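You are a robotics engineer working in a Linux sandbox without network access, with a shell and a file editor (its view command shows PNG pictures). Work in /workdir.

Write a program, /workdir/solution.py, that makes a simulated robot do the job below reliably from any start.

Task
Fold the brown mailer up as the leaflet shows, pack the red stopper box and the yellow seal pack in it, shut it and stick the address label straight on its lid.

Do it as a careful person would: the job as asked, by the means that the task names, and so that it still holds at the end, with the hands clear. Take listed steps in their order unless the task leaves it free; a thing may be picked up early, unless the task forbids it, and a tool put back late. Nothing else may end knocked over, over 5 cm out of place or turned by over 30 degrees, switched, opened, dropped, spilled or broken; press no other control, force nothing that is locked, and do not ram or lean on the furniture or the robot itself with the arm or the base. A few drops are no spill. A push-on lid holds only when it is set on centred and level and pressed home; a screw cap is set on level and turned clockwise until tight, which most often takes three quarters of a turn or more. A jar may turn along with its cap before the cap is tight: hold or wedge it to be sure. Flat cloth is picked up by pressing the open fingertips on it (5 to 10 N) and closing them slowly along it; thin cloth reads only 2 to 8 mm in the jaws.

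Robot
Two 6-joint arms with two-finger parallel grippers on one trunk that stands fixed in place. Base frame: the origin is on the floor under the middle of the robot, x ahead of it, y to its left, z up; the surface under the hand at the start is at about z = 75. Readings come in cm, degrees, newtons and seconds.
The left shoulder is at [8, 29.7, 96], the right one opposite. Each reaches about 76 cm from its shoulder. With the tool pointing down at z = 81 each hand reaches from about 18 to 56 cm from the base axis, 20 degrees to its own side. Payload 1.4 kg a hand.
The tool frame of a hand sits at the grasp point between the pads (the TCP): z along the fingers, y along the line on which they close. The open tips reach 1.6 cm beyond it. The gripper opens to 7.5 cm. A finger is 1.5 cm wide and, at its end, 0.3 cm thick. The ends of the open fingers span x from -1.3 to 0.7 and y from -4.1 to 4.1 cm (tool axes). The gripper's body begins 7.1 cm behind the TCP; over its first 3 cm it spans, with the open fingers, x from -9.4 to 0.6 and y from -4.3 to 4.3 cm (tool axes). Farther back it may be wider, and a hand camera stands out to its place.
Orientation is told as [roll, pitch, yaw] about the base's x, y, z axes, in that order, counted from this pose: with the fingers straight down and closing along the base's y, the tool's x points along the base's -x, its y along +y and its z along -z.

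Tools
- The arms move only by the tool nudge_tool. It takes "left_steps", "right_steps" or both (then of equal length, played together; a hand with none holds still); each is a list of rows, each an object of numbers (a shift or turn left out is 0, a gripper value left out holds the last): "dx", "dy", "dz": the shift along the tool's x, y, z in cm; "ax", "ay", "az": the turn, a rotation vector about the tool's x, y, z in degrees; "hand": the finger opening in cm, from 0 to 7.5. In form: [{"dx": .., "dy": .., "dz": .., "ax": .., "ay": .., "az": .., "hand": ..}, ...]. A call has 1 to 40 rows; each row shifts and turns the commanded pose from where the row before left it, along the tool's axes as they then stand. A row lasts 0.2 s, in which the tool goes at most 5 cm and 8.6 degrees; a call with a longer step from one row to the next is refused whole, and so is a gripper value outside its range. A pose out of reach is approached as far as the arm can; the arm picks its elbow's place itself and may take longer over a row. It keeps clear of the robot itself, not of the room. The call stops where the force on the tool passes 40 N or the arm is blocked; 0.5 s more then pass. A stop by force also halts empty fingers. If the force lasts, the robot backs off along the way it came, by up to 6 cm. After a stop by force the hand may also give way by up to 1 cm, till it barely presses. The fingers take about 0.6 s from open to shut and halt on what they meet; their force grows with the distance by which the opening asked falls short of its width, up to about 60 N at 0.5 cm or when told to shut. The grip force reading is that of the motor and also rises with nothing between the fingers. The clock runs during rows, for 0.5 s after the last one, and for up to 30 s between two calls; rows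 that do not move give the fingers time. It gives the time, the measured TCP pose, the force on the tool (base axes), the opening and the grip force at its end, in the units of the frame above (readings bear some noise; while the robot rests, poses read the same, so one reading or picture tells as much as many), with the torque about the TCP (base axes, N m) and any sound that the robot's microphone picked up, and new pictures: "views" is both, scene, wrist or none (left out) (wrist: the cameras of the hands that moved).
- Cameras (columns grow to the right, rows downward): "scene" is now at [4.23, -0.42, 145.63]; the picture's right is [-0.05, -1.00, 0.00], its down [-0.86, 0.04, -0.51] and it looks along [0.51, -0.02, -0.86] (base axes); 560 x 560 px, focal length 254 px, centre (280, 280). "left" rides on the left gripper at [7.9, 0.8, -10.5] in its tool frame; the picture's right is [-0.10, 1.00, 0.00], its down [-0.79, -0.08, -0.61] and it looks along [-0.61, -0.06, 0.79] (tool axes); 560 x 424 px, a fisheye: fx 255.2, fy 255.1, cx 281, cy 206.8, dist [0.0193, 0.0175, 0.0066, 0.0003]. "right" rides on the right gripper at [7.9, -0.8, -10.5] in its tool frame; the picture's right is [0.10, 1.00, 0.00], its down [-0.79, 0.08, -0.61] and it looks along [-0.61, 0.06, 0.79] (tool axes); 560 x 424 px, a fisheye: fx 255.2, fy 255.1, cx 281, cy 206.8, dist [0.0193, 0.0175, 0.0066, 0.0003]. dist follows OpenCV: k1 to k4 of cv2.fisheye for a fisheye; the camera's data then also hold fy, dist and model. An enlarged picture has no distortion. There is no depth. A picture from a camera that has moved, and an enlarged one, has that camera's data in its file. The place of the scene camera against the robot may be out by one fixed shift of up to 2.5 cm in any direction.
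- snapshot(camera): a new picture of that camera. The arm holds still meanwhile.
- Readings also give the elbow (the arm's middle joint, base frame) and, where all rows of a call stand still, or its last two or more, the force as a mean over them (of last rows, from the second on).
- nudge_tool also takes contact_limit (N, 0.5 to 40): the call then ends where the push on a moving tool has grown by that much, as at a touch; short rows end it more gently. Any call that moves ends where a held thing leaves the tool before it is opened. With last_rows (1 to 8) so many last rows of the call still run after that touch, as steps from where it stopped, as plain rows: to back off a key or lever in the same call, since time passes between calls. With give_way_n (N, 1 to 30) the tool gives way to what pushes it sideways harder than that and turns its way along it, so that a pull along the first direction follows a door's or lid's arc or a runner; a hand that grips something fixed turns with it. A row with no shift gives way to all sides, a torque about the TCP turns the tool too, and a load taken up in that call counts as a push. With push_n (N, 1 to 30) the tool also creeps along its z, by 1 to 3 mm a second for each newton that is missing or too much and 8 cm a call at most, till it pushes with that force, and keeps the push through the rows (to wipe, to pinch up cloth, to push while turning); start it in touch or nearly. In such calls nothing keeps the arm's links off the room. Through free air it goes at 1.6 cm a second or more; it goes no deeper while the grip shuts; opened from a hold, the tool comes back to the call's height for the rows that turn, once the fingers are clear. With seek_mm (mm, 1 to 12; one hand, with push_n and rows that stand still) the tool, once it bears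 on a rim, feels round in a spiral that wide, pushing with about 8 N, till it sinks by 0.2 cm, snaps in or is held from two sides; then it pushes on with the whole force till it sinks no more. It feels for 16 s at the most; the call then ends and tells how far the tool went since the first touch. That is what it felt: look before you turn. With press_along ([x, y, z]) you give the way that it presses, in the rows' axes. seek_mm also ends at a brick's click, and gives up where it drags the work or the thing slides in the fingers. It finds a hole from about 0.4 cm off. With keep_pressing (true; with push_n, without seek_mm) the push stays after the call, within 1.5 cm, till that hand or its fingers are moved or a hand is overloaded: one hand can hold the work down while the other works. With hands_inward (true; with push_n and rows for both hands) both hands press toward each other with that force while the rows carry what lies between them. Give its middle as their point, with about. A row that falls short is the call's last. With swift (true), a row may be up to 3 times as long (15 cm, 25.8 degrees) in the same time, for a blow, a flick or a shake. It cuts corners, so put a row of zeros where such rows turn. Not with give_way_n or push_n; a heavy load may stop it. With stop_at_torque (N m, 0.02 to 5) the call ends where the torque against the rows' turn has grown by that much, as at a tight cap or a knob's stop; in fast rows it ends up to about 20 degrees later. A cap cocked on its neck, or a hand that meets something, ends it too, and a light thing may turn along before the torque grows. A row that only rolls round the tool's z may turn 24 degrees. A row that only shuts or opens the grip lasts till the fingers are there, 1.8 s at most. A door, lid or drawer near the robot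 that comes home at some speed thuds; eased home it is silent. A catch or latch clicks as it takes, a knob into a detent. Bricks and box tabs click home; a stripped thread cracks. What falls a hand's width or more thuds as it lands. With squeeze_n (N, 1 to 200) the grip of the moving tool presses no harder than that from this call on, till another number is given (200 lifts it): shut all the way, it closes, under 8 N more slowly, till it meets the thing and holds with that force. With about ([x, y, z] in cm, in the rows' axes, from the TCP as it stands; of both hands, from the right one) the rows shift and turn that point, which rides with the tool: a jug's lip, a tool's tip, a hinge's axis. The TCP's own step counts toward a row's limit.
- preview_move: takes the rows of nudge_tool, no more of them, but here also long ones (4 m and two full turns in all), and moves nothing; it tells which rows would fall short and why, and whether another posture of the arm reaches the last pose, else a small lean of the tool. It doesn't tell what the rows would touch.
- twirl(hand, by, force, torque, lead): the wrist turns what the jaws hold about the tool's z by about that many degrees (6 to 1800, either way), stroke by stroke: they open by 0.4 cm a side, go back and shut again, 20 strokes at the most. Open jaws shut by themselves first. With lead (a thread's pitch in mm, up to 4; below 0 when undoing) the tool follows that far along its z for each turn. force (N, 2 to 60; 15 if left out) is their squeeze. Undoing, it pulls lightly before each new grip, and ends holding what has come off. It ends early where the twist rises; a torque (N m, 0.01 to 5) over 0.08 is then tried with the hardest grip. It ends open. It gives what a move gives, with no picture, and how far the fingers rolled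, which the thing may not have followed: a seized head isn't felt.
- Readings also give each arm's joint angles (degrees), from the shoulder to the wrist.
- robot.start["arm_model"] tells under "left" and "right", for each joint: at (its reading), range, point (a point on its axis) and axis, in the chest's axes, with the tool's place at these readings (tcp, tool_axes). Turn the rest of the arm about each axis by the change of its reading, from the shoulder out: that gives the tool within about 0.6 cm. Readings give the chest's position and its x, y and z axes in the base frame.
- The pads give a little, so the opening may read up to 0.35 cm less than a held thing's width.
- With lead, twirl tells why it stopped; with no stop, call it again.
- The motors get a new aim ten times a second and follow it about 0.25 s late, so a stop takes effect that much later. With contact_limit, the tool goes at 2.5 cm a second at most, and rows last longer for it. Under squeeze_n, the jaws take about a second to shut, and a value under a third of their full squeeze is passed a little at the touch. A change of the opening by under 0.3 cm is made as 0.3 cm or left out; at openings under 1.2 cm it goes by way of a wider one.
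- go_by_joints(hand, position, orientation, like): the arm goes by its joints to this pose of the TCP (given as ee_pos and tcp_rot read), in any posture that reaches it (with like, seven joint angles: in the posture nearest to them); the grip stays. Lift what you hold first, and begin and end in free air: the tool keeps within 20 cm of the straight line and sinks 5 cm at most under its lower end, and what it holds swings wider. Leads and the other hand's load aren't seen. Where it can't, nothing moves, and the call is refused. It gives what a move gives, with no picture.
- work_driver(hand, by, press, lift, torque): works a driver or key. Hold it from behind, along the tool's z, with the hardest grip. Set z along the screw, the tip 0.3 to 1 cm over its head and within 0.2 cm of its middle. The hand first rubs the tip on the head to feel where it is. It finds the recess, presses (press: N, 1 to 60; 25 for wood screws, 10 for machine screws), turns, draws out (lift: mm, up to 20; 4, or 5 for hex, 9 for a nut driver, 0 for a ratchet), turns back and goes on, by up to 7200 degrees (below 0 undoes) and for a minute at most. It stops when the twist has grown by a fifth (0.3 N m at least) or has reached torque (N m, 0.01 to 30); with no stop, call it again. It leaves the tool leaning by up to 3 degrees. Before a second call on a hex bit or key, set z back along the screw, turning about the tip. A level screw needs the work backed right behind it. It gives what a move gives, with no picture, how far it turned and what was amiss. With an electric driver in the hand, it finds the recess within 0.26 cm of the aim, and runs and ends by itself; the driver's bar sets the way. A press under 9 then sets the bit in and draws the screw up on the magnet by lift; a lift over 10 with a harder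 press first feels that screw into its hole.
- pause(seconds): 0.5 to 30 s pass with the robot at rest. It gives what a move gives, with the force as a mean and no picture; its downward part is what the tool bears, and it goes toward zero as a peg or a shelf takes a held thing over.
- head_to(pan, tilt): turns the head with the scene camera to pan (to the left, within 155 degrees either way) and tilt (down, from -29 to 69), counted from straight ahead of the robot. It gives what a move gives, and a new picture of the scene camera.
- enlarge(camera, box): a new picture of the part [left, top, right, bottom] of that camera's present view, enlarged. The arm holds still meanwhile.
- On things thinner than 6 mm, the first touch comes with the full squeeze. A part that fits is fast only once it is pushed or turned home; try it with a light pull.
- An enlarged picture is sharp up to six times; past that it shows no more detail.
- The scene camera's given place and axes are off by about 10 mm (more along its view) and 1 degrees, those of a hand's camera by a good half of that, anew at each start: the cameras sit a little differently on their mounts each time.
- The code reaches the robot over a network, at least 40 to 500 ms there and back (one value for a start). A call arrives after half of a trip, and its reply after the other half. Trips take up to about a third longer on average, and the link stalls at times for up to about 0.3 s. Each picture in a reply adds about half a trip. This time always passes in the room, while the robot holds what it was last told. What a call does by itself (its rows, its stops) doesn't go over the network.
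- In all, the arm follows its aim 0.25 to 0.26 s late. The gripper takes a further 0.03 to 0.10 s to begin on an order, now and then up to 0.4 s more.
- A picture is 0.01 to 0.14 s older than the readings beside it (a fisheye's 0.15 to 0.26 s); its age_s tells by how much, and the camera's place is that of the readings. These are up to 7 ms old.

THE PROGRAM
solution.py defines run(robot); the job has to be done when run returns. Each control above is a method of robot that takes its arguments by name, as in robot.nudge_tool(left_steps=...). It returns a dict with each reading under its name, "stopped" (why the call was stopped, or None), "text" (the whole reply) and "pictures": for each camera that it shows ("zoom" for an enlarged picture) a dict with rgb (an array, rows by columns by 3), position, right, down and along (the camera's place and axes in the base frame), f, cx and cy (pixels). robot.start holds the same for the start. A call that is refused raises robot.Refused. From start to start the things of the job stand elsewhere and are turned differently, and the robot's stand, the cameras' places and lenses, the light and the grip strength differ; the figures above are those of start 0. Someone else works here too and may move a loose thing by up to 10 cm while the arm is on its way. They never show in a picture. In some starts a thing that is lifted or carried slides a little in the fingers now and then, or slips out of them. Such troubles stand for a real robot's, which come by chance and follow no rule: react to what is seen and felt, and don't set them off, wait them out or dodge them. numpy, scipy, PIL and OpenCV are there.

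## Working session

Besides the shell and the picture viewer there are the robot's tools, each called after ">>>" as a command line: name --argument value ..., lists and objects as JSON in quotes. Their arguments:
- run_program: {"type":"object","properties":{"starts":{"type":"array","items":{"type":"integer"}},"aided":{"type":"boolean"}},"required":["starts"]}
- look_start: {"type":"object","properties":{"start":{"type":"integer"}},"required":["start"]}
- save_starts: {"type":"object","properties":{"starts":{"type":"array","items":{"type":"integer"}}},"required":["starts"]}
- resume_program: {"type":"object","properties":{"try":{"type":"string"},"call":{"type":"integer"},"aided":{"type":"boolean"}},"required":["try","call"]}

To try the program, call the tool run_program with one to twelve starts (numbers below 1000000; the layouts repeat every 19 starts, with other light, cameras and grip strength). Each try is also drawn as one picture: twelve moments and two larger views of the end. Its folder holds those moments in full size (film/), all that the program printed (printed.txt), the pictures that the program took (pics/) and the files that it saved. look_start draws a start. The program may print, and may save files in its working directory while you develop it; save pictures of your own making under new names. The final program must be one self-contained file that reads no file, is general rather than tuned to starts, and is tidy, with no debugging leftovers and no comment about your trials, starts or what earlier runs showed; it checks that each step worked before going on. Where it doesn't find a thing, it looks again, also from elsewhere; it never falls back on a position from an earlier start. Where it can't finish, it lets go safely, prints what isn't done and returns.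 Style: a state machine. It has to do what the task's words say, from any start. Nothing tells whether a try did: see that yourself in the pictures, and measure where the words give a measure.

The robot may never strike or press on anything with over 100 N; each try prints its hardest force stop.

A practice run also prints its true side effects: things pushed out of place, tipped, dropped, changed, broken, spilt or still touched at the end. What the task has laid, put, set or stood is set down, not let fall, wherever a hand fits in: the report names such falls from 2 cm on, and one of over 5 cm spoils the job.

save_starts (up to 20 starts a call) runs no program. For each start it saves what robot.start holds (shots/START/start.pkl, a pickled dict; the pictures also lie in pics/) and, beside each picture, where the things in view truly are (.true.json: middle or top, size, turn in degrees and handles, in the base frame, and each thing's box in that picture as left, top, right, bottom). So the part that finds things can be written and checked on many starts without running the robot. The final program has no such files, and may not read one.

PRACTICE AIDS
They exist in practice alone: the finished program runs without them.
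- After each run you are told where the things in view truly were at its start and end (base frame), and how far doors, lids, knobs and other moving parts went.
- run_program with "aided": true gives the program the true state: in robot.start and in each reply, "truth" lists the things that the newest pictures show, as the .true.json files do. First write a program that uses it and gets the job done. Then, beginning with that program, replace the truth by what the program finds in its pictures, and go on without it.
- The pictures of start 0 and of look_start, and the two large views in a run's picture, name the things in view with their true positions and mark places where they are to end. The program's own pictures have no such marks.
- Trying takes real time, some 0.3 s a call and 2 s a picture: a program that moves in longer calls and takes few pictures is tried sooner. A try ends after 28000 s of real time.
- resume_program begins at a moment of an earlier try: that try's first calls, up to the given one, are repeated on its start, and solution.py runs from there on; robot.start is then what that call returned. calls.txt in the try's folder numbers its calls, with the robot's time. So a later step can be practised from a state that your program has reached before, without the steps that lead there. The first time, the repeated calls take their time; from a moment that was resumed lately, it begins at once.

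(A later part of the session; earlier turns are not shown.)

```bash
cd /workdir/dev; wc -l fin/*.py; cat b.sh; cat fin/d_plan.py
```

```text
   320 fin/a_core.py
   236 fin/b_shape.py
   194 fin/c_arms.py
   288 fin/d_plan.py
   369 fin/e_eyes.py
   424 fin/f_moves.py
   803 fin/g_job.py
    35 fin/z_dev.py
    36 fin/z_run.py
  2705 total
#!/bin/bash
# b.sh [python statements that change _CFG]
cd /workdir/dev; python build.py fin/a_core.py fin/b_shape.py fin/c_arms.py fin/d_plan.py fin/e_eyes.py fin/f_moves.py fin/z_dev.py fin/g_job.py fin/z_run.py
[ -n "$1" ] && sed -i "s/^#CFG/_CFG.update($1)/" /workdir/solution.py; grep -n "^_CFG" /workdir/solution.py
class Side:
    """The mailer's axes as one hand sees them: u toward the lid, w toward that hand's side, and z up."""

    def __init__(self, hand, origin, M):
        self.hand, self.sign, self.origin, self.M = hand, SIDE[hand], origin, M

    @classmethod
    def of(cls, hand, place):
        return cls(hand, vec(place[0], place[1], TABLE), turn(EZ, place[2]))

    def along(self, u, w, z):
        return self.M @ vec(u, self.sign * w, z)

    def at(self, u, w, z):
        return self.origin + self.along(u, w, z)

    def local(self, p):
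        return (p - self.origin) @ self.M * vec(1, self.sign, 1)

    def tool(self, yaw=0, out=0, back=0, swing=0):
        """Tool axes: turned by yaw, with the hand leaning out to its side and back toward the robot."""
        s = self.sign
        return self.M @ turn(EX, -s * out) @ turn(EY, -back) @ turn(EX, -s * swing) @ turn(EZ, -s * yaw) @ DOWN

    def finger(self, which, opening):
        """A fingertip in tool axes: -1 is the inner or near finger, 1 the outer or far one, 0 the middle."""
        return TIP + vec(0, self.sign * which * opening / 2, 0)

    def tip(self, spot, lean, opening=0, finger=0, force=None):
        """The pose that has a fingertip at spot and, if a force is given, pushes there with it."""
        point, R = self.at(*spot), self.tool(*lean)
        pose = Pose(point - R @ self.finger(finger, opening), R, opening)
        return pose if force is None else pushing(self.hand, pose, self.along(*force), point)


def put(points, place):
    """Points given in the mailer's axes, in the room."""
    return points @ turn(EZ, place[2]).T + vec(place[0], place[1], TABLE)


def carried(pose, start, goal):
    """The pose of a hand that holds the mailer, once that has gone from one place to another."""
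    return shifted(swung(pose, vec(*start[:2], 0), turn(EZ, goal[2] - start[2])), vec(*(goal - start)[:2], 0))


def between(start, goal):
    count = max(np.linalg.norm((goal - start)[:2]) / 2.5, abs(goal[2] - start[2]) / 6)
    return np.linspace(start, goal, int(count) + 2)


def card_points(angles):
    """Points all over the mailer, in its own axes."""
    placed = placements(np.zeros(3), np.eye(3), angles)
    return np.vstack([FILLED[name] @ R.T + t for name, (R, t) in placed.items()])


def near(place, goal, slack):
    return (np.abs(place - goal) < slack).all()


def sweep(card, places):
    """Points all over the room that the mailer passes on its way through the places."""
    return np.vstack([put(card, place) for a, b in zip(places, places[1:]) for place in between(a, b)])


Need = namedtuple("Need", "hand poses other", defaults=((),))
STATIONS = np.array(list(itertools.product(range(28, 51), range(-10, 19), (0, 5, -5, 10, -10))), float)
SPARES = ((6, 0.5), (3, -0.2), (0, -1.2))  # roomy to tight: degrees to a joint's limit, cm to the robot's body
ARM_GAP, CLEAR_OF_BODY = 0.5, 0.9


class Room:
    """The table's outline, and points on the things that must stay where they are."""

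    def __init__(self, arms, outline, fixed):
        self.arms, self.outline, self.fixed, self.tree = arms, np.float32(outline), fixed, cKDTree(fixed)

    def inside(self, p):
        """How far a point lies within the table's edge."""
        return cv2.pointPolygonTest(self.outline, (float(p[0]), float(p[1])), True)

    def clearance(self, centres, radii=0.0):
        return (self.tree.query(centres, distance_upper_bound=10)[0] - radii).min()

    def takes(self, card, place, margin=2.0):
        """Whether the mailer lies firmly on the table there, clear of the other things."""
        return self.inside(put(vec(3, 0, 0), place)) > 6 and self.clearance(put(card, place)) > margin

    def admits(self, hand, pose, margin=1.0, spare=(4, -0.3)):
        return all(np.greater(self.arms.spare(hand, pose), spare)) and self.clearance(*pose_balls(hand, pose)) > margin

    def allows(self, needs, spare=(4, -0.3)):
        """Whether each hand can take its poses while the other one stands at the last of its own."""
        checks = [[(hand, pose) for pose in poses] + [(OTHER[hand], pose) for pose in other] for hand, poses, other in needs]
        return (all(self.arms.joints(hand, pose)[1] > spare[0] for hand, pose in itertools.chain(*checks))
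                and all(self.admits(hand, pose, 1, spare) for hand, pose in itertools.chain(*checks))
                and all(gap(pose_balls(hand, pose), pose_balls(OTHER[hand], other[-1])) > ARM_GAP
                        for hand, poses, other in needs if other for pose in poses))

    def choose(self, ways, needs, place):
        """The first of the ways to do a step whose needs are met at place; one with room to spare if there is any."""
        return next((way for spare in SPARES for way in ways if self.allows(needs(*way, place), spare)), None)

    def station(self, wish, card, needs, ways=((),)):
        """The place nearest the wish where the mailer has room and the needs of one of the ways are met."""
        nearest = STATIONS[np.argsort(np.linalg.norm((STATIONS - wish) * (1, 1, 0.5), axis=1), kind="stable")]
        for spare, count in zip(SPARES, (150, 800, 1200)):
            for place in nearest[:count]:
                if self.takes(card, place, 1.5) and any(self.allows(needs(*way, place), spare) for way in ways):
                    return place
        raise Trouble("found no room to work on the mailer")

    def path(self, card, start, goal, hand, grip):
        """Places through which the hand, gripping the mailer at start, brings it to goal past the fixed things."""
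        middle, best = (start + goal) / 2, (-np.inf, None)
        for shift in sorted(itertools.product(range(-8, 9, 2), range(-8, 9, 2), (0,)), key=np.linalg.norm):
            via = middle + shift
            room = self.clearance(sweep(card, [start, via, goal])) if self.admits(hand, carried(grip, start, via)) else -1
            best = max(best, (room, [via, goal]), key=lambda choice: choice[0])
            if room > min(1.4, self.clearance(put(card, start)) - 0.1):
                break
        return best[1]


FLAT = card_points({})[::3]
LOW_CORNER = vec(0.6, 0, 1.6)
NOTCHES = {"wing": (13.75, 11.2, 0.3, 0.95), "back": (6.9, 15.6, 0.7, 0.7),
           "front": (-6.9, 15.6, -0.7, 0.7), "tuck": (25.3, 8.7, 0.57, 0.82)}
FACING = (("back", "front"), ("tuck", "front"), ("wing", "front"), ("wing", "wing"))
PEG_PAIRS = list(dict.fromkeys(((a, s), (b, -s)) for pair in FACING for a, b in (pair, pair[::-1]) for s in (1, -1)))


def peg_spot(peg, place, out=0.0):
    """Where a fingertip stands in a notch of the flat blank's outline, or that far out of it."""
    (u, v, du, dv), s = NOTCHES[peg[0]], peg[1]
    return put(vec(u + du * out, s * (v + dv * out), 0), place)


def peg_pose(hand, spot):
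    """The shut hand with its tip on spot, leaning away from its shoulder no more than its reach needs."""
    away = spot - vec(6, 30 * SIDE[hand], spot[2])
    lean = np.interp(np.linalg.norm(away), (22, 30, 44, 70), (-10, 0, 0, 57))
    R = turn(EZ, heading(away)) @ turn(EY, -lean) @ DOWN
    return Pose(spot - R @ LOW_CORNER, R, 0)


def pegs_fit(room, pair, place, margin, out=0.0):
    poses = {}
    for hand, peg in zip(SIDE, pair):
        spot = peg_spot(peg, place, out)
        poses[hand] = peg_pose(hand, spot)
        if room.inside(spot) < 2 or poses[hand].R[2, 2] > -0.72 or not room.admits(hand, poses[hand], 1.5, (7, 0)):
            return False
    return gap(*(pose_balls(*item) for item in poses.items())) > 3.5 and room.takes(FLAT, place, margin)


def shoves(room, start, goal):
    """Strokes (a pair of notches and a place) that bring the flat blank from start to goal, or nearer to it."""
    margin = min(2, *(room.clearance(put(FLAT, place)) - 0.1 for place in (start, goal)))

    def reached(place, pair, target):
        """How far toward target one stroke gets."""
        last = None
        if pegs_fit(room, pair, place, 0, 2.5):
            for step in between(place, target)[1:]:
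                if not pegs_fit(room, pair, step, margin):
                    break
                last = step
        return last

    def finish(place):
        return next(([(pair, goal)] for pair in PEG_PAIRS if np.array_equal(reached(place, pair, goal), goal)), None)

    chance, tree, found = np.random.default_rng(0), [(start, [])], finish(start)
    for attempt in range(1500):
        if found and (len(found) < 3 or attempt > 600):
            break
        place, strokes = min((tree[i] for i in chance.integers(len(tree), size=2)),
                             key=lambda node: abs(node[0][2] - goal[2]) + 35 * len(node[1]))
        pair = PEG_PAIRS[chance.integers(len(PEG_PAIRS))]
        target = vec(chance.uniform(28, 48), chance.uniform(-10, 16), chance.normal(place[2], 15))
        target[2] += chance.random() * (goal[2] - place[2])
        end = reached(place, pair, target)
        if end is not None and (not found or len(strokes) + 2 < len(found)):
            tree.append((end, strokes + [(pair, end)]))
            last = finish(end)
            found = tree[-1][1] + last if last else found
    found = found or min(tree, key=lambda node: np.linalg.norm((node[0] - goal) * (1, 1, 0.3)))[1]
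    if not found:
        raise Trouble("found no way to square up the blank")
    return found


SIZES = {"yellow seal pack": (9.5, 5.2, 1.8), "red stopper box": (7.5, 5.6, 2.8)}
LABEL = (8.5, 6.0, 0.0)
FEEDER = (12.0, 12.0, 7.5)
HOVER = 4.5 * EZ
Item = namedtuple("Item", "place size")
Grasp = namedtuple("Grasp", "lean back askew roll end")
GRASPS = sorted(itertools.starmap(Grasp, itertools.product(
    (30, 24, 38, 12, 0, -12, 45, 52), (0, 1, 2, 3), (0, 12, -12, 17, -17, 22, -22), (0, 10, -10), (0, 180))),
    key=lambda g: abs(g.lean - 30) / 10 + abs(g.askew) / 8 + abs(g.roll) / 4 + g.back ** 2 / 2.5)
PACKING = [g for g in GRASPS if 22 < g.lean < 42 and g.back == g.roll == 0 and abs(g.askew) < 15]


def corners(size, base=0.0):
    """The corners of a block about the middle of its underside."""
    return np.array(list(itertools.product((-0.5, 0.5), (-0.5, 0.5), (0, 1)))) * size + EZ * base


def item_points(item):
    return block_points(item.place, item.place[2], item.size)


def taking(grasp, place):
    """The open hand round an item that lies at place."""
    M = turn(EZ, place[2] + grasp.end)
    R = M @ turn(EZ, grasp.askew) @ turn(EY, -grasp.lean) @ turn(EX, grasp.roll) @ DOWN
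    tip = put(EZ * (0.8 + 3.3 * abs(np.sin(np.radians(grasp.roll)))), place) - grasp.back * M[:, 0]
    return Pose(tip - R @ TIP, R, 7.5)


def setting(grasp, place, height=0.0):
    """The shut hand that has the item, squared by the jaws, at place and that high over the table."""
    pose = taking(grasp._replace(askew=0, roll=0, end=0), place)
    return opened(shifted(pose, EZ * (height + 3.3 * abs(np.sin(np.radians(grasp.roll))))), 0)


def straddles(pose, item):
    """Whether the open fingers lie on both sides of the item, and cover enough of each."""
    length, width, height = item.size
    grid = np.mgrid[-length / 2:length / 2:0.25, 0:1, 0.1:height:0.25].reshape(3, -1).T
    for s in (1, -1):
        x, y, z = ((put(grid + EY * s * width / 2, item.place) - pose.p) @ pose.R).T
        covered = (z < 1.6) & (x < 0.6) & (x > z - 2.2)
        if covered.sum() < 20 or np.abs(y[covered]).max() > 3.45:
            return False
    return True


def find_grasp(room, item, points, choices, hands=("left",), doubt=-2.5):
    """The first hand and grasp that take the item without meeting any of the points.

    Where the arm would come near the robot's body, though less near than doubt, the robot is asked.
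    """
    tree = cKDTree(points[points[:, 2] > TABLE + 0.7])
    for joints, hand, grasp in itertools.product((5, 2.5), hands, choices):
        pose = taking(grasp, item.place)
        if not (all(room.admits(hand, p, 0.5, (joints, doubt)) for p in (pose, shifted(pose, HOVER)))
                and straddles(pose, item)):
            continue
        centres, radii = pose_balls(hand, pose)
        if (tree.query(centres)[0] - radii).min() > -0.1:
            body = room.arms.spare(hand, pose)[1]
            if body > CLEAR_OF_BODY or room.arms.may_descend(hand, pose):
                return hand, grasp
            doubt = min(body + 0.2, CLEAR_OF_BODY)
    return None


def spare_places(room, item, hand, grasp, busy, points):
    """Places off the busy points where the item can be set down and later taken for packing, roomy and near ones first."""
    tree, here = cKDTree(busy[:, :2]), item.place[:2]
    spots = sorted(itertools.product(np.arange(25, 68, 1.5), np.arange(14, 50, 1.5)),
                   key=lambda spot: np.linalg.norm(spot - here))
    for margin, spot in itertools.product((4, 2.5, 1.2), spots):
        if room.inside(spot) < 3 + margin / 2 or tree.query(spot)[0] < margin + 2.5:
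            continue
        for yaw in heading(spot - vec(6, 30)) + vec(0, 20, -20, 40, -40):
            there = Item(vec(*spot, yaw), item.size)
            rim = item_points(there)
            if (tree.query(rim[:, :2])[0].min() > margin and room.clearance(rim) > 3
                    and all(room.admits(hand, setting(grasp, there.place, z), 1, (6, CLEAR_OF_BODY)) for z in (0, 6))
                    and find_grasp(room, there, points, PACKING[:1], doubt=CLEAR_OF_BODY)):
                yield there
                break


def spare_place(room, item, other, choice, busy, box):
    """A spare place for the item, if possible one that leaves another for the other item."""
    def leaves_room(there):
        taken = item_points(there)
        return any(spare_places(room, other, "left", PACKING[0], np.vstack([busy, taken]), np.vstack([box, taken])))

    taken = item_points(other)
    places = spare_places(room, item, *choice, np.vstack([busy, taken]), np.vstack([box, taken]))
    first = next(places, None)
    return first and next(filter(leaves_room, itertools.chain([first], itertools.islice(places, 40))), first)
```

```bash
cd /workdir/dev; cat fin/z_run.py fin/z_dev.py; cat id.sh; cat /tmp/ed.py
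```

```text
_CFG = dict(stop=None, troubles=4, resume=None, until=1500)
#CFG
class _Halt(Exception): pass
_STATES, _note, _JOB = {}, note, []
def _snap(j):
    a, e = j.arms, j.eyes
    return dict(shape=j.shape and (j.shape.origin, j.shape.M, dict(j.shape.angles)), room=j.room and (j.room.outline, j.room.fixed), zone=j.zone,
                items={n: tuple(i) for n, i in j.items.items()}, stations=dict(j.stations), moved=set(j.moved), latched=set(j.latched),
                skew=dict(a.skew), offset=dict(a.offset), told={h: tuple(p) for h, p in a.told.items()}, unsure=set(a.unsure), fix=e.fix, tint=e.tint, gaze=e.gaze, hc=dict(e.hand_cameras),
                now={k: v for k, v in a.now.items() if k not in ('pictures', 'truth', 'text')})
def _restore(j, d):
    a, e = j.arms, j.eyes
    j.shape = Shape(*d['shape']); j.room = Room(a, *d['room']); j.zone = d['zone']; j.items = {n: Item(*i) for n, i in d['items'].items()}
    j.stations, j.moved, j.latched = d['stations'], d['moved'], d['latched']; a.skew, a.offset, a.unsure = d['skew'], d['offset'], d['unsure']
    a.told = {h: Pose(*p) for h, p in d['told'].items()}; e.fix, e.tint, e.gaze = d['fix'], d['tint'], d['gaze']; a.now.update(d['now']); e.hand_cameras = d.get('hc') or {h: (np.zeros(3), None) for h in SIDE}
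def note(*a):
    _note(*a)
    if a[0] == '==':
        _STATES[len(_LOG)] = a[1], _snap(_JOB[0]); _pickle.dump(_STATES, open('states.pkl', 'wb'))
        if a[1] == _CFG['stop'] or a[4] > _CFG['until']: raise _Halt
    if a[0] == 'TROUBLE':
        _CFG['troubles'] -= 1
        if _CFG['troubles'] <= 0: raise _Halt
def run(robot):
    robot = Logged(robot); keep = None
    if _CFG['resume']:
        name, keep = _pickle.load(open('/workdir/runs/%s/states.pkl' % _CFG['resume'][0], 'rb'))[_CFG['resume'][1]]
        robot.start = {**keep['now'], **robot.start}; robot.last = dict(robot.start)
    job = Job(robot); _JOB.append(job)
    if keep:
        _restore(job, keep); job.eyes.wide()
        def survey(): return getattr(job, name)
        job.survey = survey
    try: job.run()
    except _Halt: pass
    finally: save_log()
import pickle as _pickle, time as _time
_LOG = []
def note(*a):
    def f(x):
        if isinstance(x, (float, np.floating)): return '%.2f' % x
        if isinstance(x, np.ndarray): return str(np.round(x, 1).tolist()).replace(' ', '')
        return str(x)
    print(len(_LOG), *map(f, a), file=open('log.txt', 'a'))
class Logged:
    def __init__(s, robot):
        s.robot = robot; s.start = robot.start; s.Refused = robot.Refused; s.last = dict(robot.start); s.said = {}
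    def __getattr__(s, name):
        def call(**k):
            r = getattr(s.robot, name)(**k); s.last.update(r)
            keep = {a: b for a, b in s.last.items() if a not in ('text', 'arm_model', 'heard', 'pictures', 'truth') and 'reach' not in a}
            keep.update({a: b for a, b in r.items() if a != 'text'})
            _LOG.append((name, k, keep))
            for a, b in r.items():
                if (a in ('heard', 'stopped') and b) or 'out of reach' in a: note('  !!', a, str(b)[:170])
            if name == 'preview_move': note('  preview', r['text'][-150:].replace('\n', ' '))
            for h in SIDE:
                if h + '_steps' in k and name == 'nudge_tool':
                    p, R = vec(*r[h + '_ee_pos']), from_rpy(r[h + '_tcp_rot'])
                    note('   .', h[0], 't%.0f' % r['time'], 'tip', p + R @ TIP, 'F', vec(*r[h + '_ft_force']), 'o', r[h + '_opening'])
            if name == 'enlarge':
                out = []
                for t in [t for t in r.get('truth', []) if 'centre' in t]:
                    n = t['name'].replace('brown mailer', '').strip().replace('left ', 'L').replace('right ', 'R').replace('front ', 'f').replace('back ', 'b').replace(' wall', '').replace('lid wing', 'wing').replace(' flap', '')
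                    v = round(t['now']) if 'now' in t else '%s %s %s' % (str(t['centre']).replace(' ', ''), t['yaw'] + (90 if n in ('', 'address label') else 0), t['tilt'])
                    if s.said.get(n, 0) != v: out.append('%s %s' % (n[:6] or 'M', v))
                    s.said[n] = v
                if out: note('  T', '; '.join(out))
            return r
        return call
def save_log(): _pickle.dump(_LOG, open('log.pkl', 'wb'))
#!/bin/bash
cd /workdir/dev; (python ideal.py 0 1 2 3 4 5 6 7 8 9 10 $1 > /tmp/o1 2>&1 & python ideal.py 11 12 13 14 15 16 17 18 $1 > /tmp/o2 2>&1; wait); cat /tmp/o1 /tmp/o2 | grep -v "label grasp\|Done\|preview\|^Trouble\|l(30, 0, 0, 0, 0)" | sed 's/\.0\([],]\)/\1/g' | tr -s ' ' | tr '\n' ';' | sed 's/== layout/\n/g' | cut -c1-700
def sub(f,a,b,n=1):
    s=open('/workdir/dev/fin/'+f).read(); assert s.count(a)>=1,(f,a); assert n!=1 or s.count(a)==1,(f,a,s.count(a)); open('/workdir/dev/fin/'+f,'w').write(s.replace(a,b))
```

```bash
cd /workdir/dev; cat fin/a_core.py fin/c_arms.py
```

```text
"""Fold the mailer, pack it, shut it and label it."""
import contextlib
import functools
import itertools
import re
from collections import Counter, namedtuple

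import cv2
import numpy as np
from scipy import ndimage
from scipy.optimize import least_squares
from scipy.spatial import cKDTree
from scipy.spatial.distance import cdist
from scipy.spatial.transform import Rotation
from scipy.special import expit


class Trouble(Exception):
    """A step did not go as it should."""


class OutOfReach(Trouble):
    """The robot would not take a hand as far as it was asked to."""


Pose = namedtuple("Pose", "p R opening", defaults=(None,))

SIDE = {"left": 1, "right": -1}
OTHER = {"left": "right", "right": "left"}
DOWN = np.diag([-1.0, 1.0, -1.0])
EX, EY, EZ = np.eye(3)


def vec(*a):
    return np.array(a, float)


def unit(v):
    return np.asarray(v, float) / np.linalg.norm(v)


def turn(axis, degrees):
    return cv2.Rodrigues(np.asarray(axis, float) * np.radians(degrees))[0]


def rotvec(R):
    return Rotation.from_matrix(R).as_rotvec(degrees=True)


def from_rotvec(v):
    return Rotation.from_rotvec(v, degrees=True).as_matrix()


def from_rpy(rpy):
    return Rotation.from_euler("xyz", rpy, degrees=True).as_matrix() @ DOWN


def heading(v):
    return np.degrees(np.arctan2(v[1], v[0]))


def wrap(a):
    return (a + 180.0) % 360.0 - 180.0


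def axes(z, x):
    """Tool axes with the fingers along z and the tool's x as near to x as can be."""
    z = unit(z)
    x = unit(np.asarray(x, float) - z * np.dot(x, z))
    return np.column_stack([x, np.cross(z, x), z])


JOINT_LOW = vec(-148, -88, 2, -88, 2, -118)
JOINT_HIGH = vec(76, 118, 175, 88, 178, 118)  # the trunk stops the first joint long before its limit


def joints_for(hand, p, R, skew=0):
    """Joint angles (less skew) that put the TCP at p with axes R, and the least room (degrees) to a limit."""
    s = SIDE[hand]
    w = p - 16.63 * R[:, 2] - 4.4 * R[:, 0] - vec(6, 30 * s, 96)
    az = np.arctan2(w[1], w[0])
    radial, lateral = vec(np.cos(az), np.sin(az), 0), vec(-np.sin(az), np.cos(az), 0)
    z = R[:, 2]
    q6 = np.arccos(np.clip(-s * z @ lateral, -1, 1))
    pitch = np.arctan2(z @ radial, z[2]) % (2 * np.pi)
    x0 = radial * np.cos(pitch) - EZ * np.sin(pitch)
    q7 = s * np.arctan2(-np.cross(x0, R[:, 0]) @ z, x0 @ R[:, 0])
    r, h = w @ radial - 2 - 7.4 * np.sin(pitch), w[2] - 7.4 * np.cos(pitch)
    upper, fore, bend = 26.4, np.hypot(24.5, 6), np.arctan2(6, 24.5)
    d = np.hypot(r, h)
    c = (d * d - upper ** 2 - fore ** 2) / (2 * upper * fore)
    elbow = np.arccos(np.clip(c, -1, 1))
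    q2 = np.arctan2(r, h) - np.arctan2(fore * np.sin(elbow), upper + fore * np.cos(elbow))
    q4 = elbow + bend
    q = np.degrees([-s * az, q2, q4, pitch - q2 - q4, q6, q7]) - skew
    room = min((q - JOINT_LOW).min(), (JOINT_HIGH - q).min(), (upper + fore - d) * 10)
    return q, room


def chain(hand, q):
    """Points on and axes of the six joints, and the TCP's place and axes."""
    s = SIDE[hand]
    steps = (vec(6, 30 * s, 96), vec(2, 0, 0), vec(0, 0, 26.4), vec(-6, 0, 24.5), vec(0, 0, 7.4), vec(0, 0, 0))
    hinges = (-s * EZ, EY, EY, EY, -s * EX, EY)
    p, R, points, dirs = np.zeros(3), np.eye(3), [], []
    for step, hinge, angle in zip(steps, hinges, q):
        p = p + R @ step
        points.append(p)
        dirs.append(R @ hinge)
        R = R @ turn(hinge, angle)
    return np.array(points), np.array(dirs), p + R @ vec(4.4, -16.63 * s, 0), R @ axes(-s * EY, EX)


def bent(hand, pose, turns):
    """Where the hand comes from pose if the arm's joints turn on by so many degrees."""
    q = joints_for(hand, pose.p, pose.R)[0]
    (p0, R0), (p1, R1) = chain(hand, q)[2:], chain(hand, q + turns)[2:]
    return Pose(pose.p + p1 - p0, R1 @ R0.T @ pose.R, pose.opening)


STIFFNESS = vec(80, 80, 80, 10, 10, 10)


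def pushing(hand, pose, force, point):
    """The pose to ask for, so that the soft arm stands at pose and pushes with force at point."""
    points, dirs = chain(hand, joints_for(hand, pose.p, pose.R)[0])[:2]
    return bent(hand, pose, np.degrees(np.cross(dirs, (point - points) / 100) @ force / STIFFNESS))


def swung(pose, centre, T):
    return Pose(centre + T @ (pose.p - centre), T @ pose.R, pose.opening)


def shifted(pose, shift):
    return pose._replace(p=pose.p + shift)


def opened(pose, opening):
    return pose._replace(opening=opening)


def backed(pose, distance):
    return shifted(pose, -distance * pose.R[:, 2])


def apart(a, b):
    """The distance and the angle between two poses."""
    return vec(np.linalg.norm(b.p - a.p), np.linalg.norm(rotvec(a.R.T @ b.R)))


def blend(a, b, shift_share, turn_share):
    return Pose(a.p + shift_share * (b.p - a.p), a.R @ from_rotvec(turn_share * rotvec(a.R.T @ b.R)), b.opening)


TABLE = 75.0
DECK = (13.5, 84.0)
CARD = 0.25
TIP = vec(0, 0, 1.6)


def rectangle(u0, u1, v0, v1):
    return [(u0, v0), (u1, v0), (u1, v1), (u0, v1)]


def cut_out():
    """The blank's panels: parent, a point on the crease, its axis and the outline (u to the lid, v to the left)."""
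    tuck = [(25.24, 8.25), (29.6, 8.25), (31.15, 7.6), (31.8, 6.05)]
    ear = [(6.45, 9.48), (6.45, 14.75), (6.8, 15.1), (11.4, 15.1), (12.8, 12.65), (13, 9.48)]
    wing = [(13.5, 8.7), (14.1, 10.7), (15.3, 12.2), (16.9, 13.7), (18.6, 14.85), (22.4, 14.85), (24.55, 8.7)]
    panels = {
        "base": (None, (0, 0), EX, rectangle(-6.15, 6.15, -9.83, 9.83)),
        "front wall": ("base", (-6.15, 0), EY, rectangle(-13.15, -6.15, -9.48, 9.48)),
        "back wall": ("base", (6.15, 0), -EY, rectangle(6.15, 13.23, -9.48, 9.48)),
        "lid": ("back wall", (13.23, 0), -EY, rectangle(13.23, 25.24, -8.7, 8.7)),
        "tuck flap": ("lid", (25.24, 0), -EY, tuck + [(u, -v) for u, v in tuck[::-1]]),
    }
    for hand, s in SIDE.items():
        for name, parent, v0, outline in (
                ("front ear", "front wall", 9.48, [(-u, v) for u, v in ear]),
                ("back ear", "back wall", 9.48, ear),
                ("lid wing", "lid", 8.7, wing),
                ("outer wall", "base", 9.83, rectangle(-6.27, 6.27, 9.83, 16.92)),
                ("wall top", hand + " outer wall", 16.92, rectangle(-5.85, 5.85, 16.92, 17.6)),
                ("inner wall", hand + " wall top", 17.6, [(-5.85, 17.6), (5.85, 17.6), (5.55, 24.35), (-5.55, 24.35)])):
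            panels[f"{hand} {name}"] = (parent, (0, s * v0), s * EX, [(u, s * v) for u, v in outline])
    return {name: (parent, vec(*point, 0), axis, np.c_[outline, np.zeros(len(outline))])
            for name, (parent, point, axis, outline) in panels.items()}


PANELS = cut_out()


def fill(outline, step=1.2):
    """Points all over a flat outline."""
    low, high = outline.min(0), outline.max(0)
    grid = [(u, v, 0) for u in np.arange(low[0], high[0], step) for v in np.arange(low[1], high[1], step)]
    shape = outline[:, :2].astype(np.float32)
    inside = [p for p in grid if cv2.pointPolygonTest(shape, (float(p[0]), float(p[1])), False) > 0]
    rim = [np.linspace(a, b, int(np.linalg.norm(b - a) / step) + 2) for a, b in zip(outline, np.roll(outline, -1, 0))]
    return np.vstack([np.reshape(inside, (-1, 3))] + rim)


FILLED = {name: fill(panel[3]) for name, panel in PANELS.items()}


def placements(origin, M, angles):
    """For each panel, the turn and shift that take it from the flat blank into the room."""
    placed = {"base": (M, origin + M[:, 2] * CARD / 2)}
    for name, (parent, point, axis, _) in list(PANELS.items())[1:]:
        R, t = placed[parent]
        bend = turn(axis, angles.get(name, 0))
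        placed[name] = (R @ bend, t + R @ (point - bend @ point))
    return placed


def block_points(centre, yaw, size):
    """Points on the top and the sides of a block that stands on the table."""
    a, b, height = size
    top = fill(np.c_[rectangle(-a / 2, a / 2, -b / 2, b / 2), np.zeros(4)], 1.5)
    rim = top[(np.abs(top[:, 0]) > a / 2 - 0.01) | (np.abs(top[:, 1]) > b / 2 - 0.01)]
    points = np.vstack([top + EZ * height] + [rim + EZ * z for z in np.arange(1, height - 0.5, 1.5)])
    return points @ turn(EZ, yaw).T + vec(*centre[:2], TABLE)


@functools.lru_cache(maxsize=None)
def hand_balls(opening):
    """Balls (x, y, z, radius in tool axes) that cover the fingers, the body and the camera."""
    balls = []
    for s in (1, -1):
        for z, thick in ((1.2, 0.3), (0, 0.6), (-1.5, 0.9), (-3.2, 1.6), (-5, 2.4), (-7, 2.8)):
            radius = max(0.5, thick / 2)
            for x in np.linspace(0.6 - radius, z - 2.2 + radius, int((2.8 - z) / (1.6 * radius)) + 1):
                balls.append((x, s * (opening + thick) / 2, z, radius))
    balls += [(x, y, -9, 1.9) for x in np.linspace(-7.8, -1, 4) for y in (-2.8, 0, 2.8)]
    balls += [(-4.4, 0, z, 3.3) for z in (-12, -15)]
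    balls += [(2, 0, -11, 1), (4, 0, -11, 1), (6, 0, -11, 1), (8.8, 0, -11.6, 2.6)]
    return np.array(balls)


def arm_balls(hand, q, opening):
    """Centres and radii of balls that cover the hand, the wrist and the arm, in this order."""
    points, _, p, R = chain(hand, q)
    balls = hand_balls(round(opening, 1))
    links = [np.linspace(points[5], points[3], 3), np.linspace(points[3], points[2], 7)[1:],
             np.linspace(points[2], points[1], 7)[1:]]
    centres = np.vstack([p + balls[:, :3] @ R.T] + links)
    return centres, np.r_[balls[:, 3], [3.8] * 3, [3.7] * 12]


def pose_balls(hand, pose):
    return arm_balls(hand, joints_for(hand, pose.p, pose.R)[0], pose.opening or 0)


def gap(a, b):
    """The least distance between two sets of balls."""
    return (cdist(a[0], b[0]) - a[1][:, None] - b[1]).min()


def own_room(centres, radii, hand):
    """How much nearer the robot lets an arm's balls come to its deck, its shoulder and its own upper arm."""
    moving, size = centres[:-6], radii[:-6]
    dx, dz = moving[:, 0] - DECK[0], moving[:, 2] - DECK[1]
    deck = np.hypot(np.maximum(dx, 0), np.maximum(dz, 0)) + np.minimum(np.maximum(dx, dz), 0) - size
    fixed = np.vstack([centres[-6:], vec(6, 30 * SIDE[hand], 88)])
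    arm = cdist(moving[:-6], fixed).min(1) - size[:-6] - 3.7
    return min(deck[:-13].min() - 3.4, deck[-13:].min() - 2.4, arm.min() - 0.8)


class Obstacles:
    """What one arm has to keep clear of. Joint angles are those of the motors."""

    def __init__(self, arms, hand, points):
        self.hand, self.skew, self.offset = hand, arms.skew[hand], arms.offset[hand]
        self.tree, self.other_arm = cKDTree(points), arms.balls(OTHER[hand])

    def room(self, q, opening):
        centres, radii = arm_balls(self.hand, q + self.skew, opening)
        centres += self.offset
        things = (self.tree.query(centres, distance_upper_bound=12)[0] - radii).min()
        table = (centres[:, 2] - radii).min() - TABLE
        arms = gap((centres, radii), self.other_arm) - 1.5
        return min(things, table, arms, own_room(*arm_balls(self.hand, q, opening), self.hand), 8)

    def route(self, start, goal, opening, want=3.0):
        """Joint angles to pass on the way from start to goal, and by how much the route is too tight."""
        ends = [(q, chain(self.hand, q), self.room(q, opening)) for q in (start, goal)]

        def pinch(a, b, give_up):
            worst = 0
            steps = np.linspace(a, b, int(np.abs(b - a).max() / 4) + 3)
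            for q in steps[np.argsort(np.abs(np.linspace(-1, 1, len(steps))))]:
                need = min([want] + [room - 0.3 + np.abs(q - end).max() / 12 for end, _, room in ends])
                worst = max(worst, need - self.room(q, opening))
                if worst >= give_up:
                    break
            return worst

        best, least = [start, goal], pinch(start, goal, np.inf)
        chance = np.random.default_rng(0)
        for attempt in range(150):
            if least <= 0:
                break
            spread = 4 + attempt / 8
            vias = []
            for _, (_, _, p, R), _ in ends:
                shift = chance.normal(0, spread / 2, 3) + vec(0, SIDE[self.hand] * 0.4, 0.7) * spread
                q, room = joints_for(self.hand, p + shift - R[:, 2] * chance.uniform(0, spread), R)
                if room > 6 and chance.random() < 0.75:
                    vias.append(q)
            if len(vias) < 2 and attempt % 2:
                middle = np.mean([start, goal], 0) + chance.normal(0, 2 * spread, 6)
                vias = [np.clip(middle, JOINT_LOW + (8, 8, 40, 8, 8, 8), JOINT_HIGH - 8)]
            route, worst = [start] + vias + [goal], 0
            for a, b in zip(route, route[1:]):
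                worst = max(worst, pinch(a, b, least))
                if worst >= least:
                    break
            else:
                best, least = route, worst
        return best, least
def parking(hand):
    return Pose(vec(22, 40 * SIDE[hand], 100), DOWN, 0)


def rows_through(poses):
    """The rows of nudge_tool that lead from the first of the poses through the others."""
    rows = []
    for a, b in zip(poses, poses[1:]):
        row = dict(zip(("dx", "dy", "dz", "ax", "ay", "az"), np.r_[(b.p - a.p) @ a.R, rotvec(a.R.T @ b.R)].tolist()))
        rows.append(row if b.opening is None else {**row, "hand": float(b.opening)})
    return rows


def shortfalls(reply):
    """For each hand that the robot halted short of a row's end: the row, and the distance and angle missing."""
    found = {key.split()[0]: re.search(r"row (\d+).*?(?:short by ([\d.]+) cm and ([\d.]+)|$)", str(value))
             for key, value in reply.items() if "out of reach" in key}
    return {hand: (int(match[1]) - 1, vec(match[2] or 0, match[3] or 0)) for hand, match in found.items() if match}


class Arms:
    """The two arms. Poses are true ones: what the motors read is put right by the joints' skew and an offset."""

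    def __init__(self, robot):
        self.robot, self.now, self.clicks, self.unsure = robot, dict(robot.start), 0, set()
        self.skew = {hand: np.zeros(6) for hand in SIDE}
        self.offset = {hand: np.zeros(3) for hand in SIDE}
        self.told = {hand: self.reading(hand) for hand in SIDE}

    def call(self, name, **arguments):
        try:
            reply = getattr(self.robot, name)(**arguments)
        except self.robot.Refused as refusal:
            raise Trouble(f"the robot refused a call: {refusal}") from refusal
        self.now.update(reply)
        self.clicks += "click" in str(reply.get("heard"))
        return reply

    def reading(self, hand):
        return Pose(np.array(self.now[hand + "_ee_pos"], float), from_rpy(self.now[hand + "_tcp_rot"]))

    def opening(self, hand):
        return self.now[hand + "_opening"]

    def as_true(self, hand, pose):
        return shifted(bent(hand, pose, self.skew[hand]), self.offset[hand])

    def as_read(self, hand, pose):
        return bent(hand, shifted(pose, -self.offset[hand]), -self.skew[hand])

    def joints(self, hand, pose):
        """What the motors read with the hand at pose, and the least room to a limit."""
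        return joints_for(hand, pose.p - self.offset[hand], pose.R, self.skew[hand])

    def pose(self, hand):
        """Where the hand is."""
        return self.as_true(hand, self.reading(hand))

    def aim(self, hand):
        """Where the hand was last told to be."""
        return opened(self.as_true(hand, self.told[hand]), None)

    def point(self, hand, offset):
        """Where a point that rides with the tool is now."""
        pose = self.pose(hand)
        return pose.p + pose.R @ offset

    def balls(self, hand):
        return pose_balls(hand, opened(self.pose(hand), self.opening(hand)))

    def cover(self):
        """Balls round all that the two arms may hide from a camera."""
        centres, radii = (np.concatenate(part) for part in zip(*map(self.balls, SIDE)))
        return centres, radii + np.where(radii > 3, 1.1, 0.3)

    def spare(self, hand, pose):
        """How far the arm, with its hand at pose, is from its joints' limits and from the robot's body."""
        q, room = self.joints(hand, pose)
        return room, own_room(*arm_balls(hand, q, 4), hand) if room > 0 else -np.inf

    def may_descend(self, hand, pose):
        """Ask the robot whether it would let the hand come down to a pose that is near its body."""
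        way = [self.as_read(hand, shifted(pose, shift)) for shift in ((6, 0, 10), (0, 0, 4.5), (-0.5, 0, -0.5))]
        start, goal = (joints_for(hand, p, R)[0] for p, R, _ in (self.told[hand], way[0]))
        way = [self.told[hand]] + [Pose(*chain(hand, q)[2:]) for q in np.linspace(start, goal, 8)[1:-1]] + way
        return "fall short" not in self.call("preview_move", **{hand + "_steps": rows_through(way)})["text"]

    def divide(self, ways, speed, spin):
        """Cut the ways into rows. Gives for each row the number of the pose that it heads for, and where it ends."""
        legs, ends, last = [], [], self.told
        for leg, poses in enumerate(zip(*ways.values())):
            goals = dict(zip(ways, poses))
            cramped = any(own_room(*pose_balls(*goal), goal[0]) < 1.5 for goal in goals.items())
            limits = np.minimum((speed, spin), (0.8, 3.5)) if cramped else (speed, spin)
            count = max(1, int(np.ceil(np.max([apart(last[hand], goals[hand]) / limits for hand in ways]))))
            legs += [leg] * count
            ends += [{hand: blend(last[hand], goals[hand], x, x) for hand in ways} for x in np.arange(1, count + 1) / count]
            last = goals
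        return legs, ends

    def play(self, ways, speed, spin, options, misses=0):
        length = max(map(len, ways.values()))
        ways = {hand: way + way[-1:] * (length - len(way)) for hand, way in ways.items()}
        legs, ends = self.divide(ways, speed, spin)
        while ends:
            stops = [dict(self.told)] + ends[:40]
            rows = {hand + "_steps": rows_through([stop[hand] for stop in stops]) for hand in ways}
            reply = self.call("nudge_tool", **rows, **options)
            if reply["stopped"]:
                # A stop makes both hands' measured poses their commanded ones.
                meant, self.told = self.told, {hand: self.reading(hand) for hand in SIDE}
                self.unsure.update(SIDE)
                row = re.search(r"row (\d+).*(left the tool|near the robot's body)", reply["stopped"])
                if not row or misses > 2:
                    raise Trouble(reply["stopped"])
                leg = legs[np.clip(int(row[1]) - 1, 0, len(legs) - 1)]
                rest = {hand: ways[hand][leg:] if hand in ways else [opened(meant[hand], None)] for hand in SIDE}
                return self.play(rest, min(speed, 1), spin, {}, misses + 1)
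            short = shortfalls(reply)
            if short:
                row = min(row for row, _ in short.values())
                self.told.update(stops[row + 1])
                rest = {hand: way[legs[row]:] for hand, way in ways.items()}
                for hand, (_, missing) in short.items():
                    start, end = stops[row][hand], stops[row + 1][hand]
                    self.told[hand] = blend(start, end, *np.maximum(1 - missing / (apart(start, end) + 1e-6), 0))
                    self.unsure.add(hand)
                if misses > 4:
                    raise OutOfReach("the way was out of reach")
                rest.update({hand: self.cut_short(hand, rest[hand]) for hand in short})
                return self.play(rest, speed, spin, options, misses + 1)
            self.told.update(stops[-1])
            legs, ends = legs[40:], ends[40:]

    def cut_short(self, hand, way):
        """The rest of a way whose first pose the hand has fallen short of, if it got near enough."""
        missed = [np.allclose(pose.p, way[0].p) for pose in way]
        if (apart(self.told[hand], way[0]) > ((1.2, 8) if missed[-1] else (3.5, 15))).any():
            raise OutOfReach("a pose was out of reach")
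        return [opened(self.told[hand], pose.opening) if skip else pose for pose, skip in zip(way, missed)]

    def move(self, ways, speed=3.0):
        """Take each hand through its poses, in rows of at most speed (cm)."""
        ways = {hand: [self.as_read(hand, pose) for pose in way] for hand, way in ways.items()}
        self.play(ways, speed, min(7, 2 + 2.5 * speed), {})

    def go(self, hand, *way, speed=3.0):
        self.move({hand: way}, speed)

    def withdraw(self, hand, *way, speed=3.0):
        """Take a hand away from its work, as far along the way as it can go."""
        with contextlib.suppress(OutOfReach):
            self.move({hand: way}, speed)

    def grip(self, hand, opening, squeeze=200):
        """Move the fingers only."""
        self.play({hand: [opened(self.told[hand], opening)]}, 1, 1, {"squeeze_n": squeeze})

    def anchor(self, hand):
        """After a stop, give the arm its pose anew in the base frame, so that it is known again."""
        if hand in self.unsure:
            pose = self.told[hand]
            rpy = Rotation.from_matrix(pose.R @ DOWN).as_euler("xyz", degrees=True)
            self.call("go_by_joints", hand=hand, position=pose.p.tolist(), orientation=rpy.tolist(),
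                      like=list(self.now[hand + "_joint angles"]))
            note("anchored", hand, self.reading(hand).p - pose.p)
            self.unsure.discard(hand)

    def settle(self, hand, p, rounds=3):
        """Make up for the soft joints until the TCP stands at p. Gives by how much the aim lies off p."""
        for _ in range(rounds):
            error = p - self.pose(hand).p
            size = np.linalg.norm(error)
            if size < 0.25:
                break
            self.go(hand, shifted(self.aim(hand), 0.9 * error * min(1, 3 / size)), speed=0.6)
        return self.aim(hand).p - p

    def way_to(self, hand, pose, points, want=3.0):
        """Poses that lead through free air to pose, clear of the points and of the other arm."""
        (start, _), (goal, room) = self.joints(hand, self.aim(hand)), self.joints(hand, pose)
        if room < -6:
            raise Trouble(f"the {hand} hand cannot reach its place")
        opening = max(self.opening(hand) if pose.opening is None else pose.opening, 0)
        route, tight = Obstacles(self, hand, points).route(start, goal, opening, want)
        note("route", hand, len(route), round(tight, 1)) if tight > 0.3 or len(route) > 2 else 0
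        way = []
        for a, b in zip(route, route[1:]):
            for count in itertools.count(max(1, int(np.abs(b - a).max() / 6))):
                leg = [Pose(*chain(hand, q)[2:], pose.opening) for q in np.linspace(a, b, count + 1)]
                if all((apart(m, n) < (2.95, 6.8)).all() for m, n in zip(leg, leg[1:])):
                    break
            way += [self.as_true(hand, step) for step in leg[1:]]
        return way[:-1] + [pose]
```

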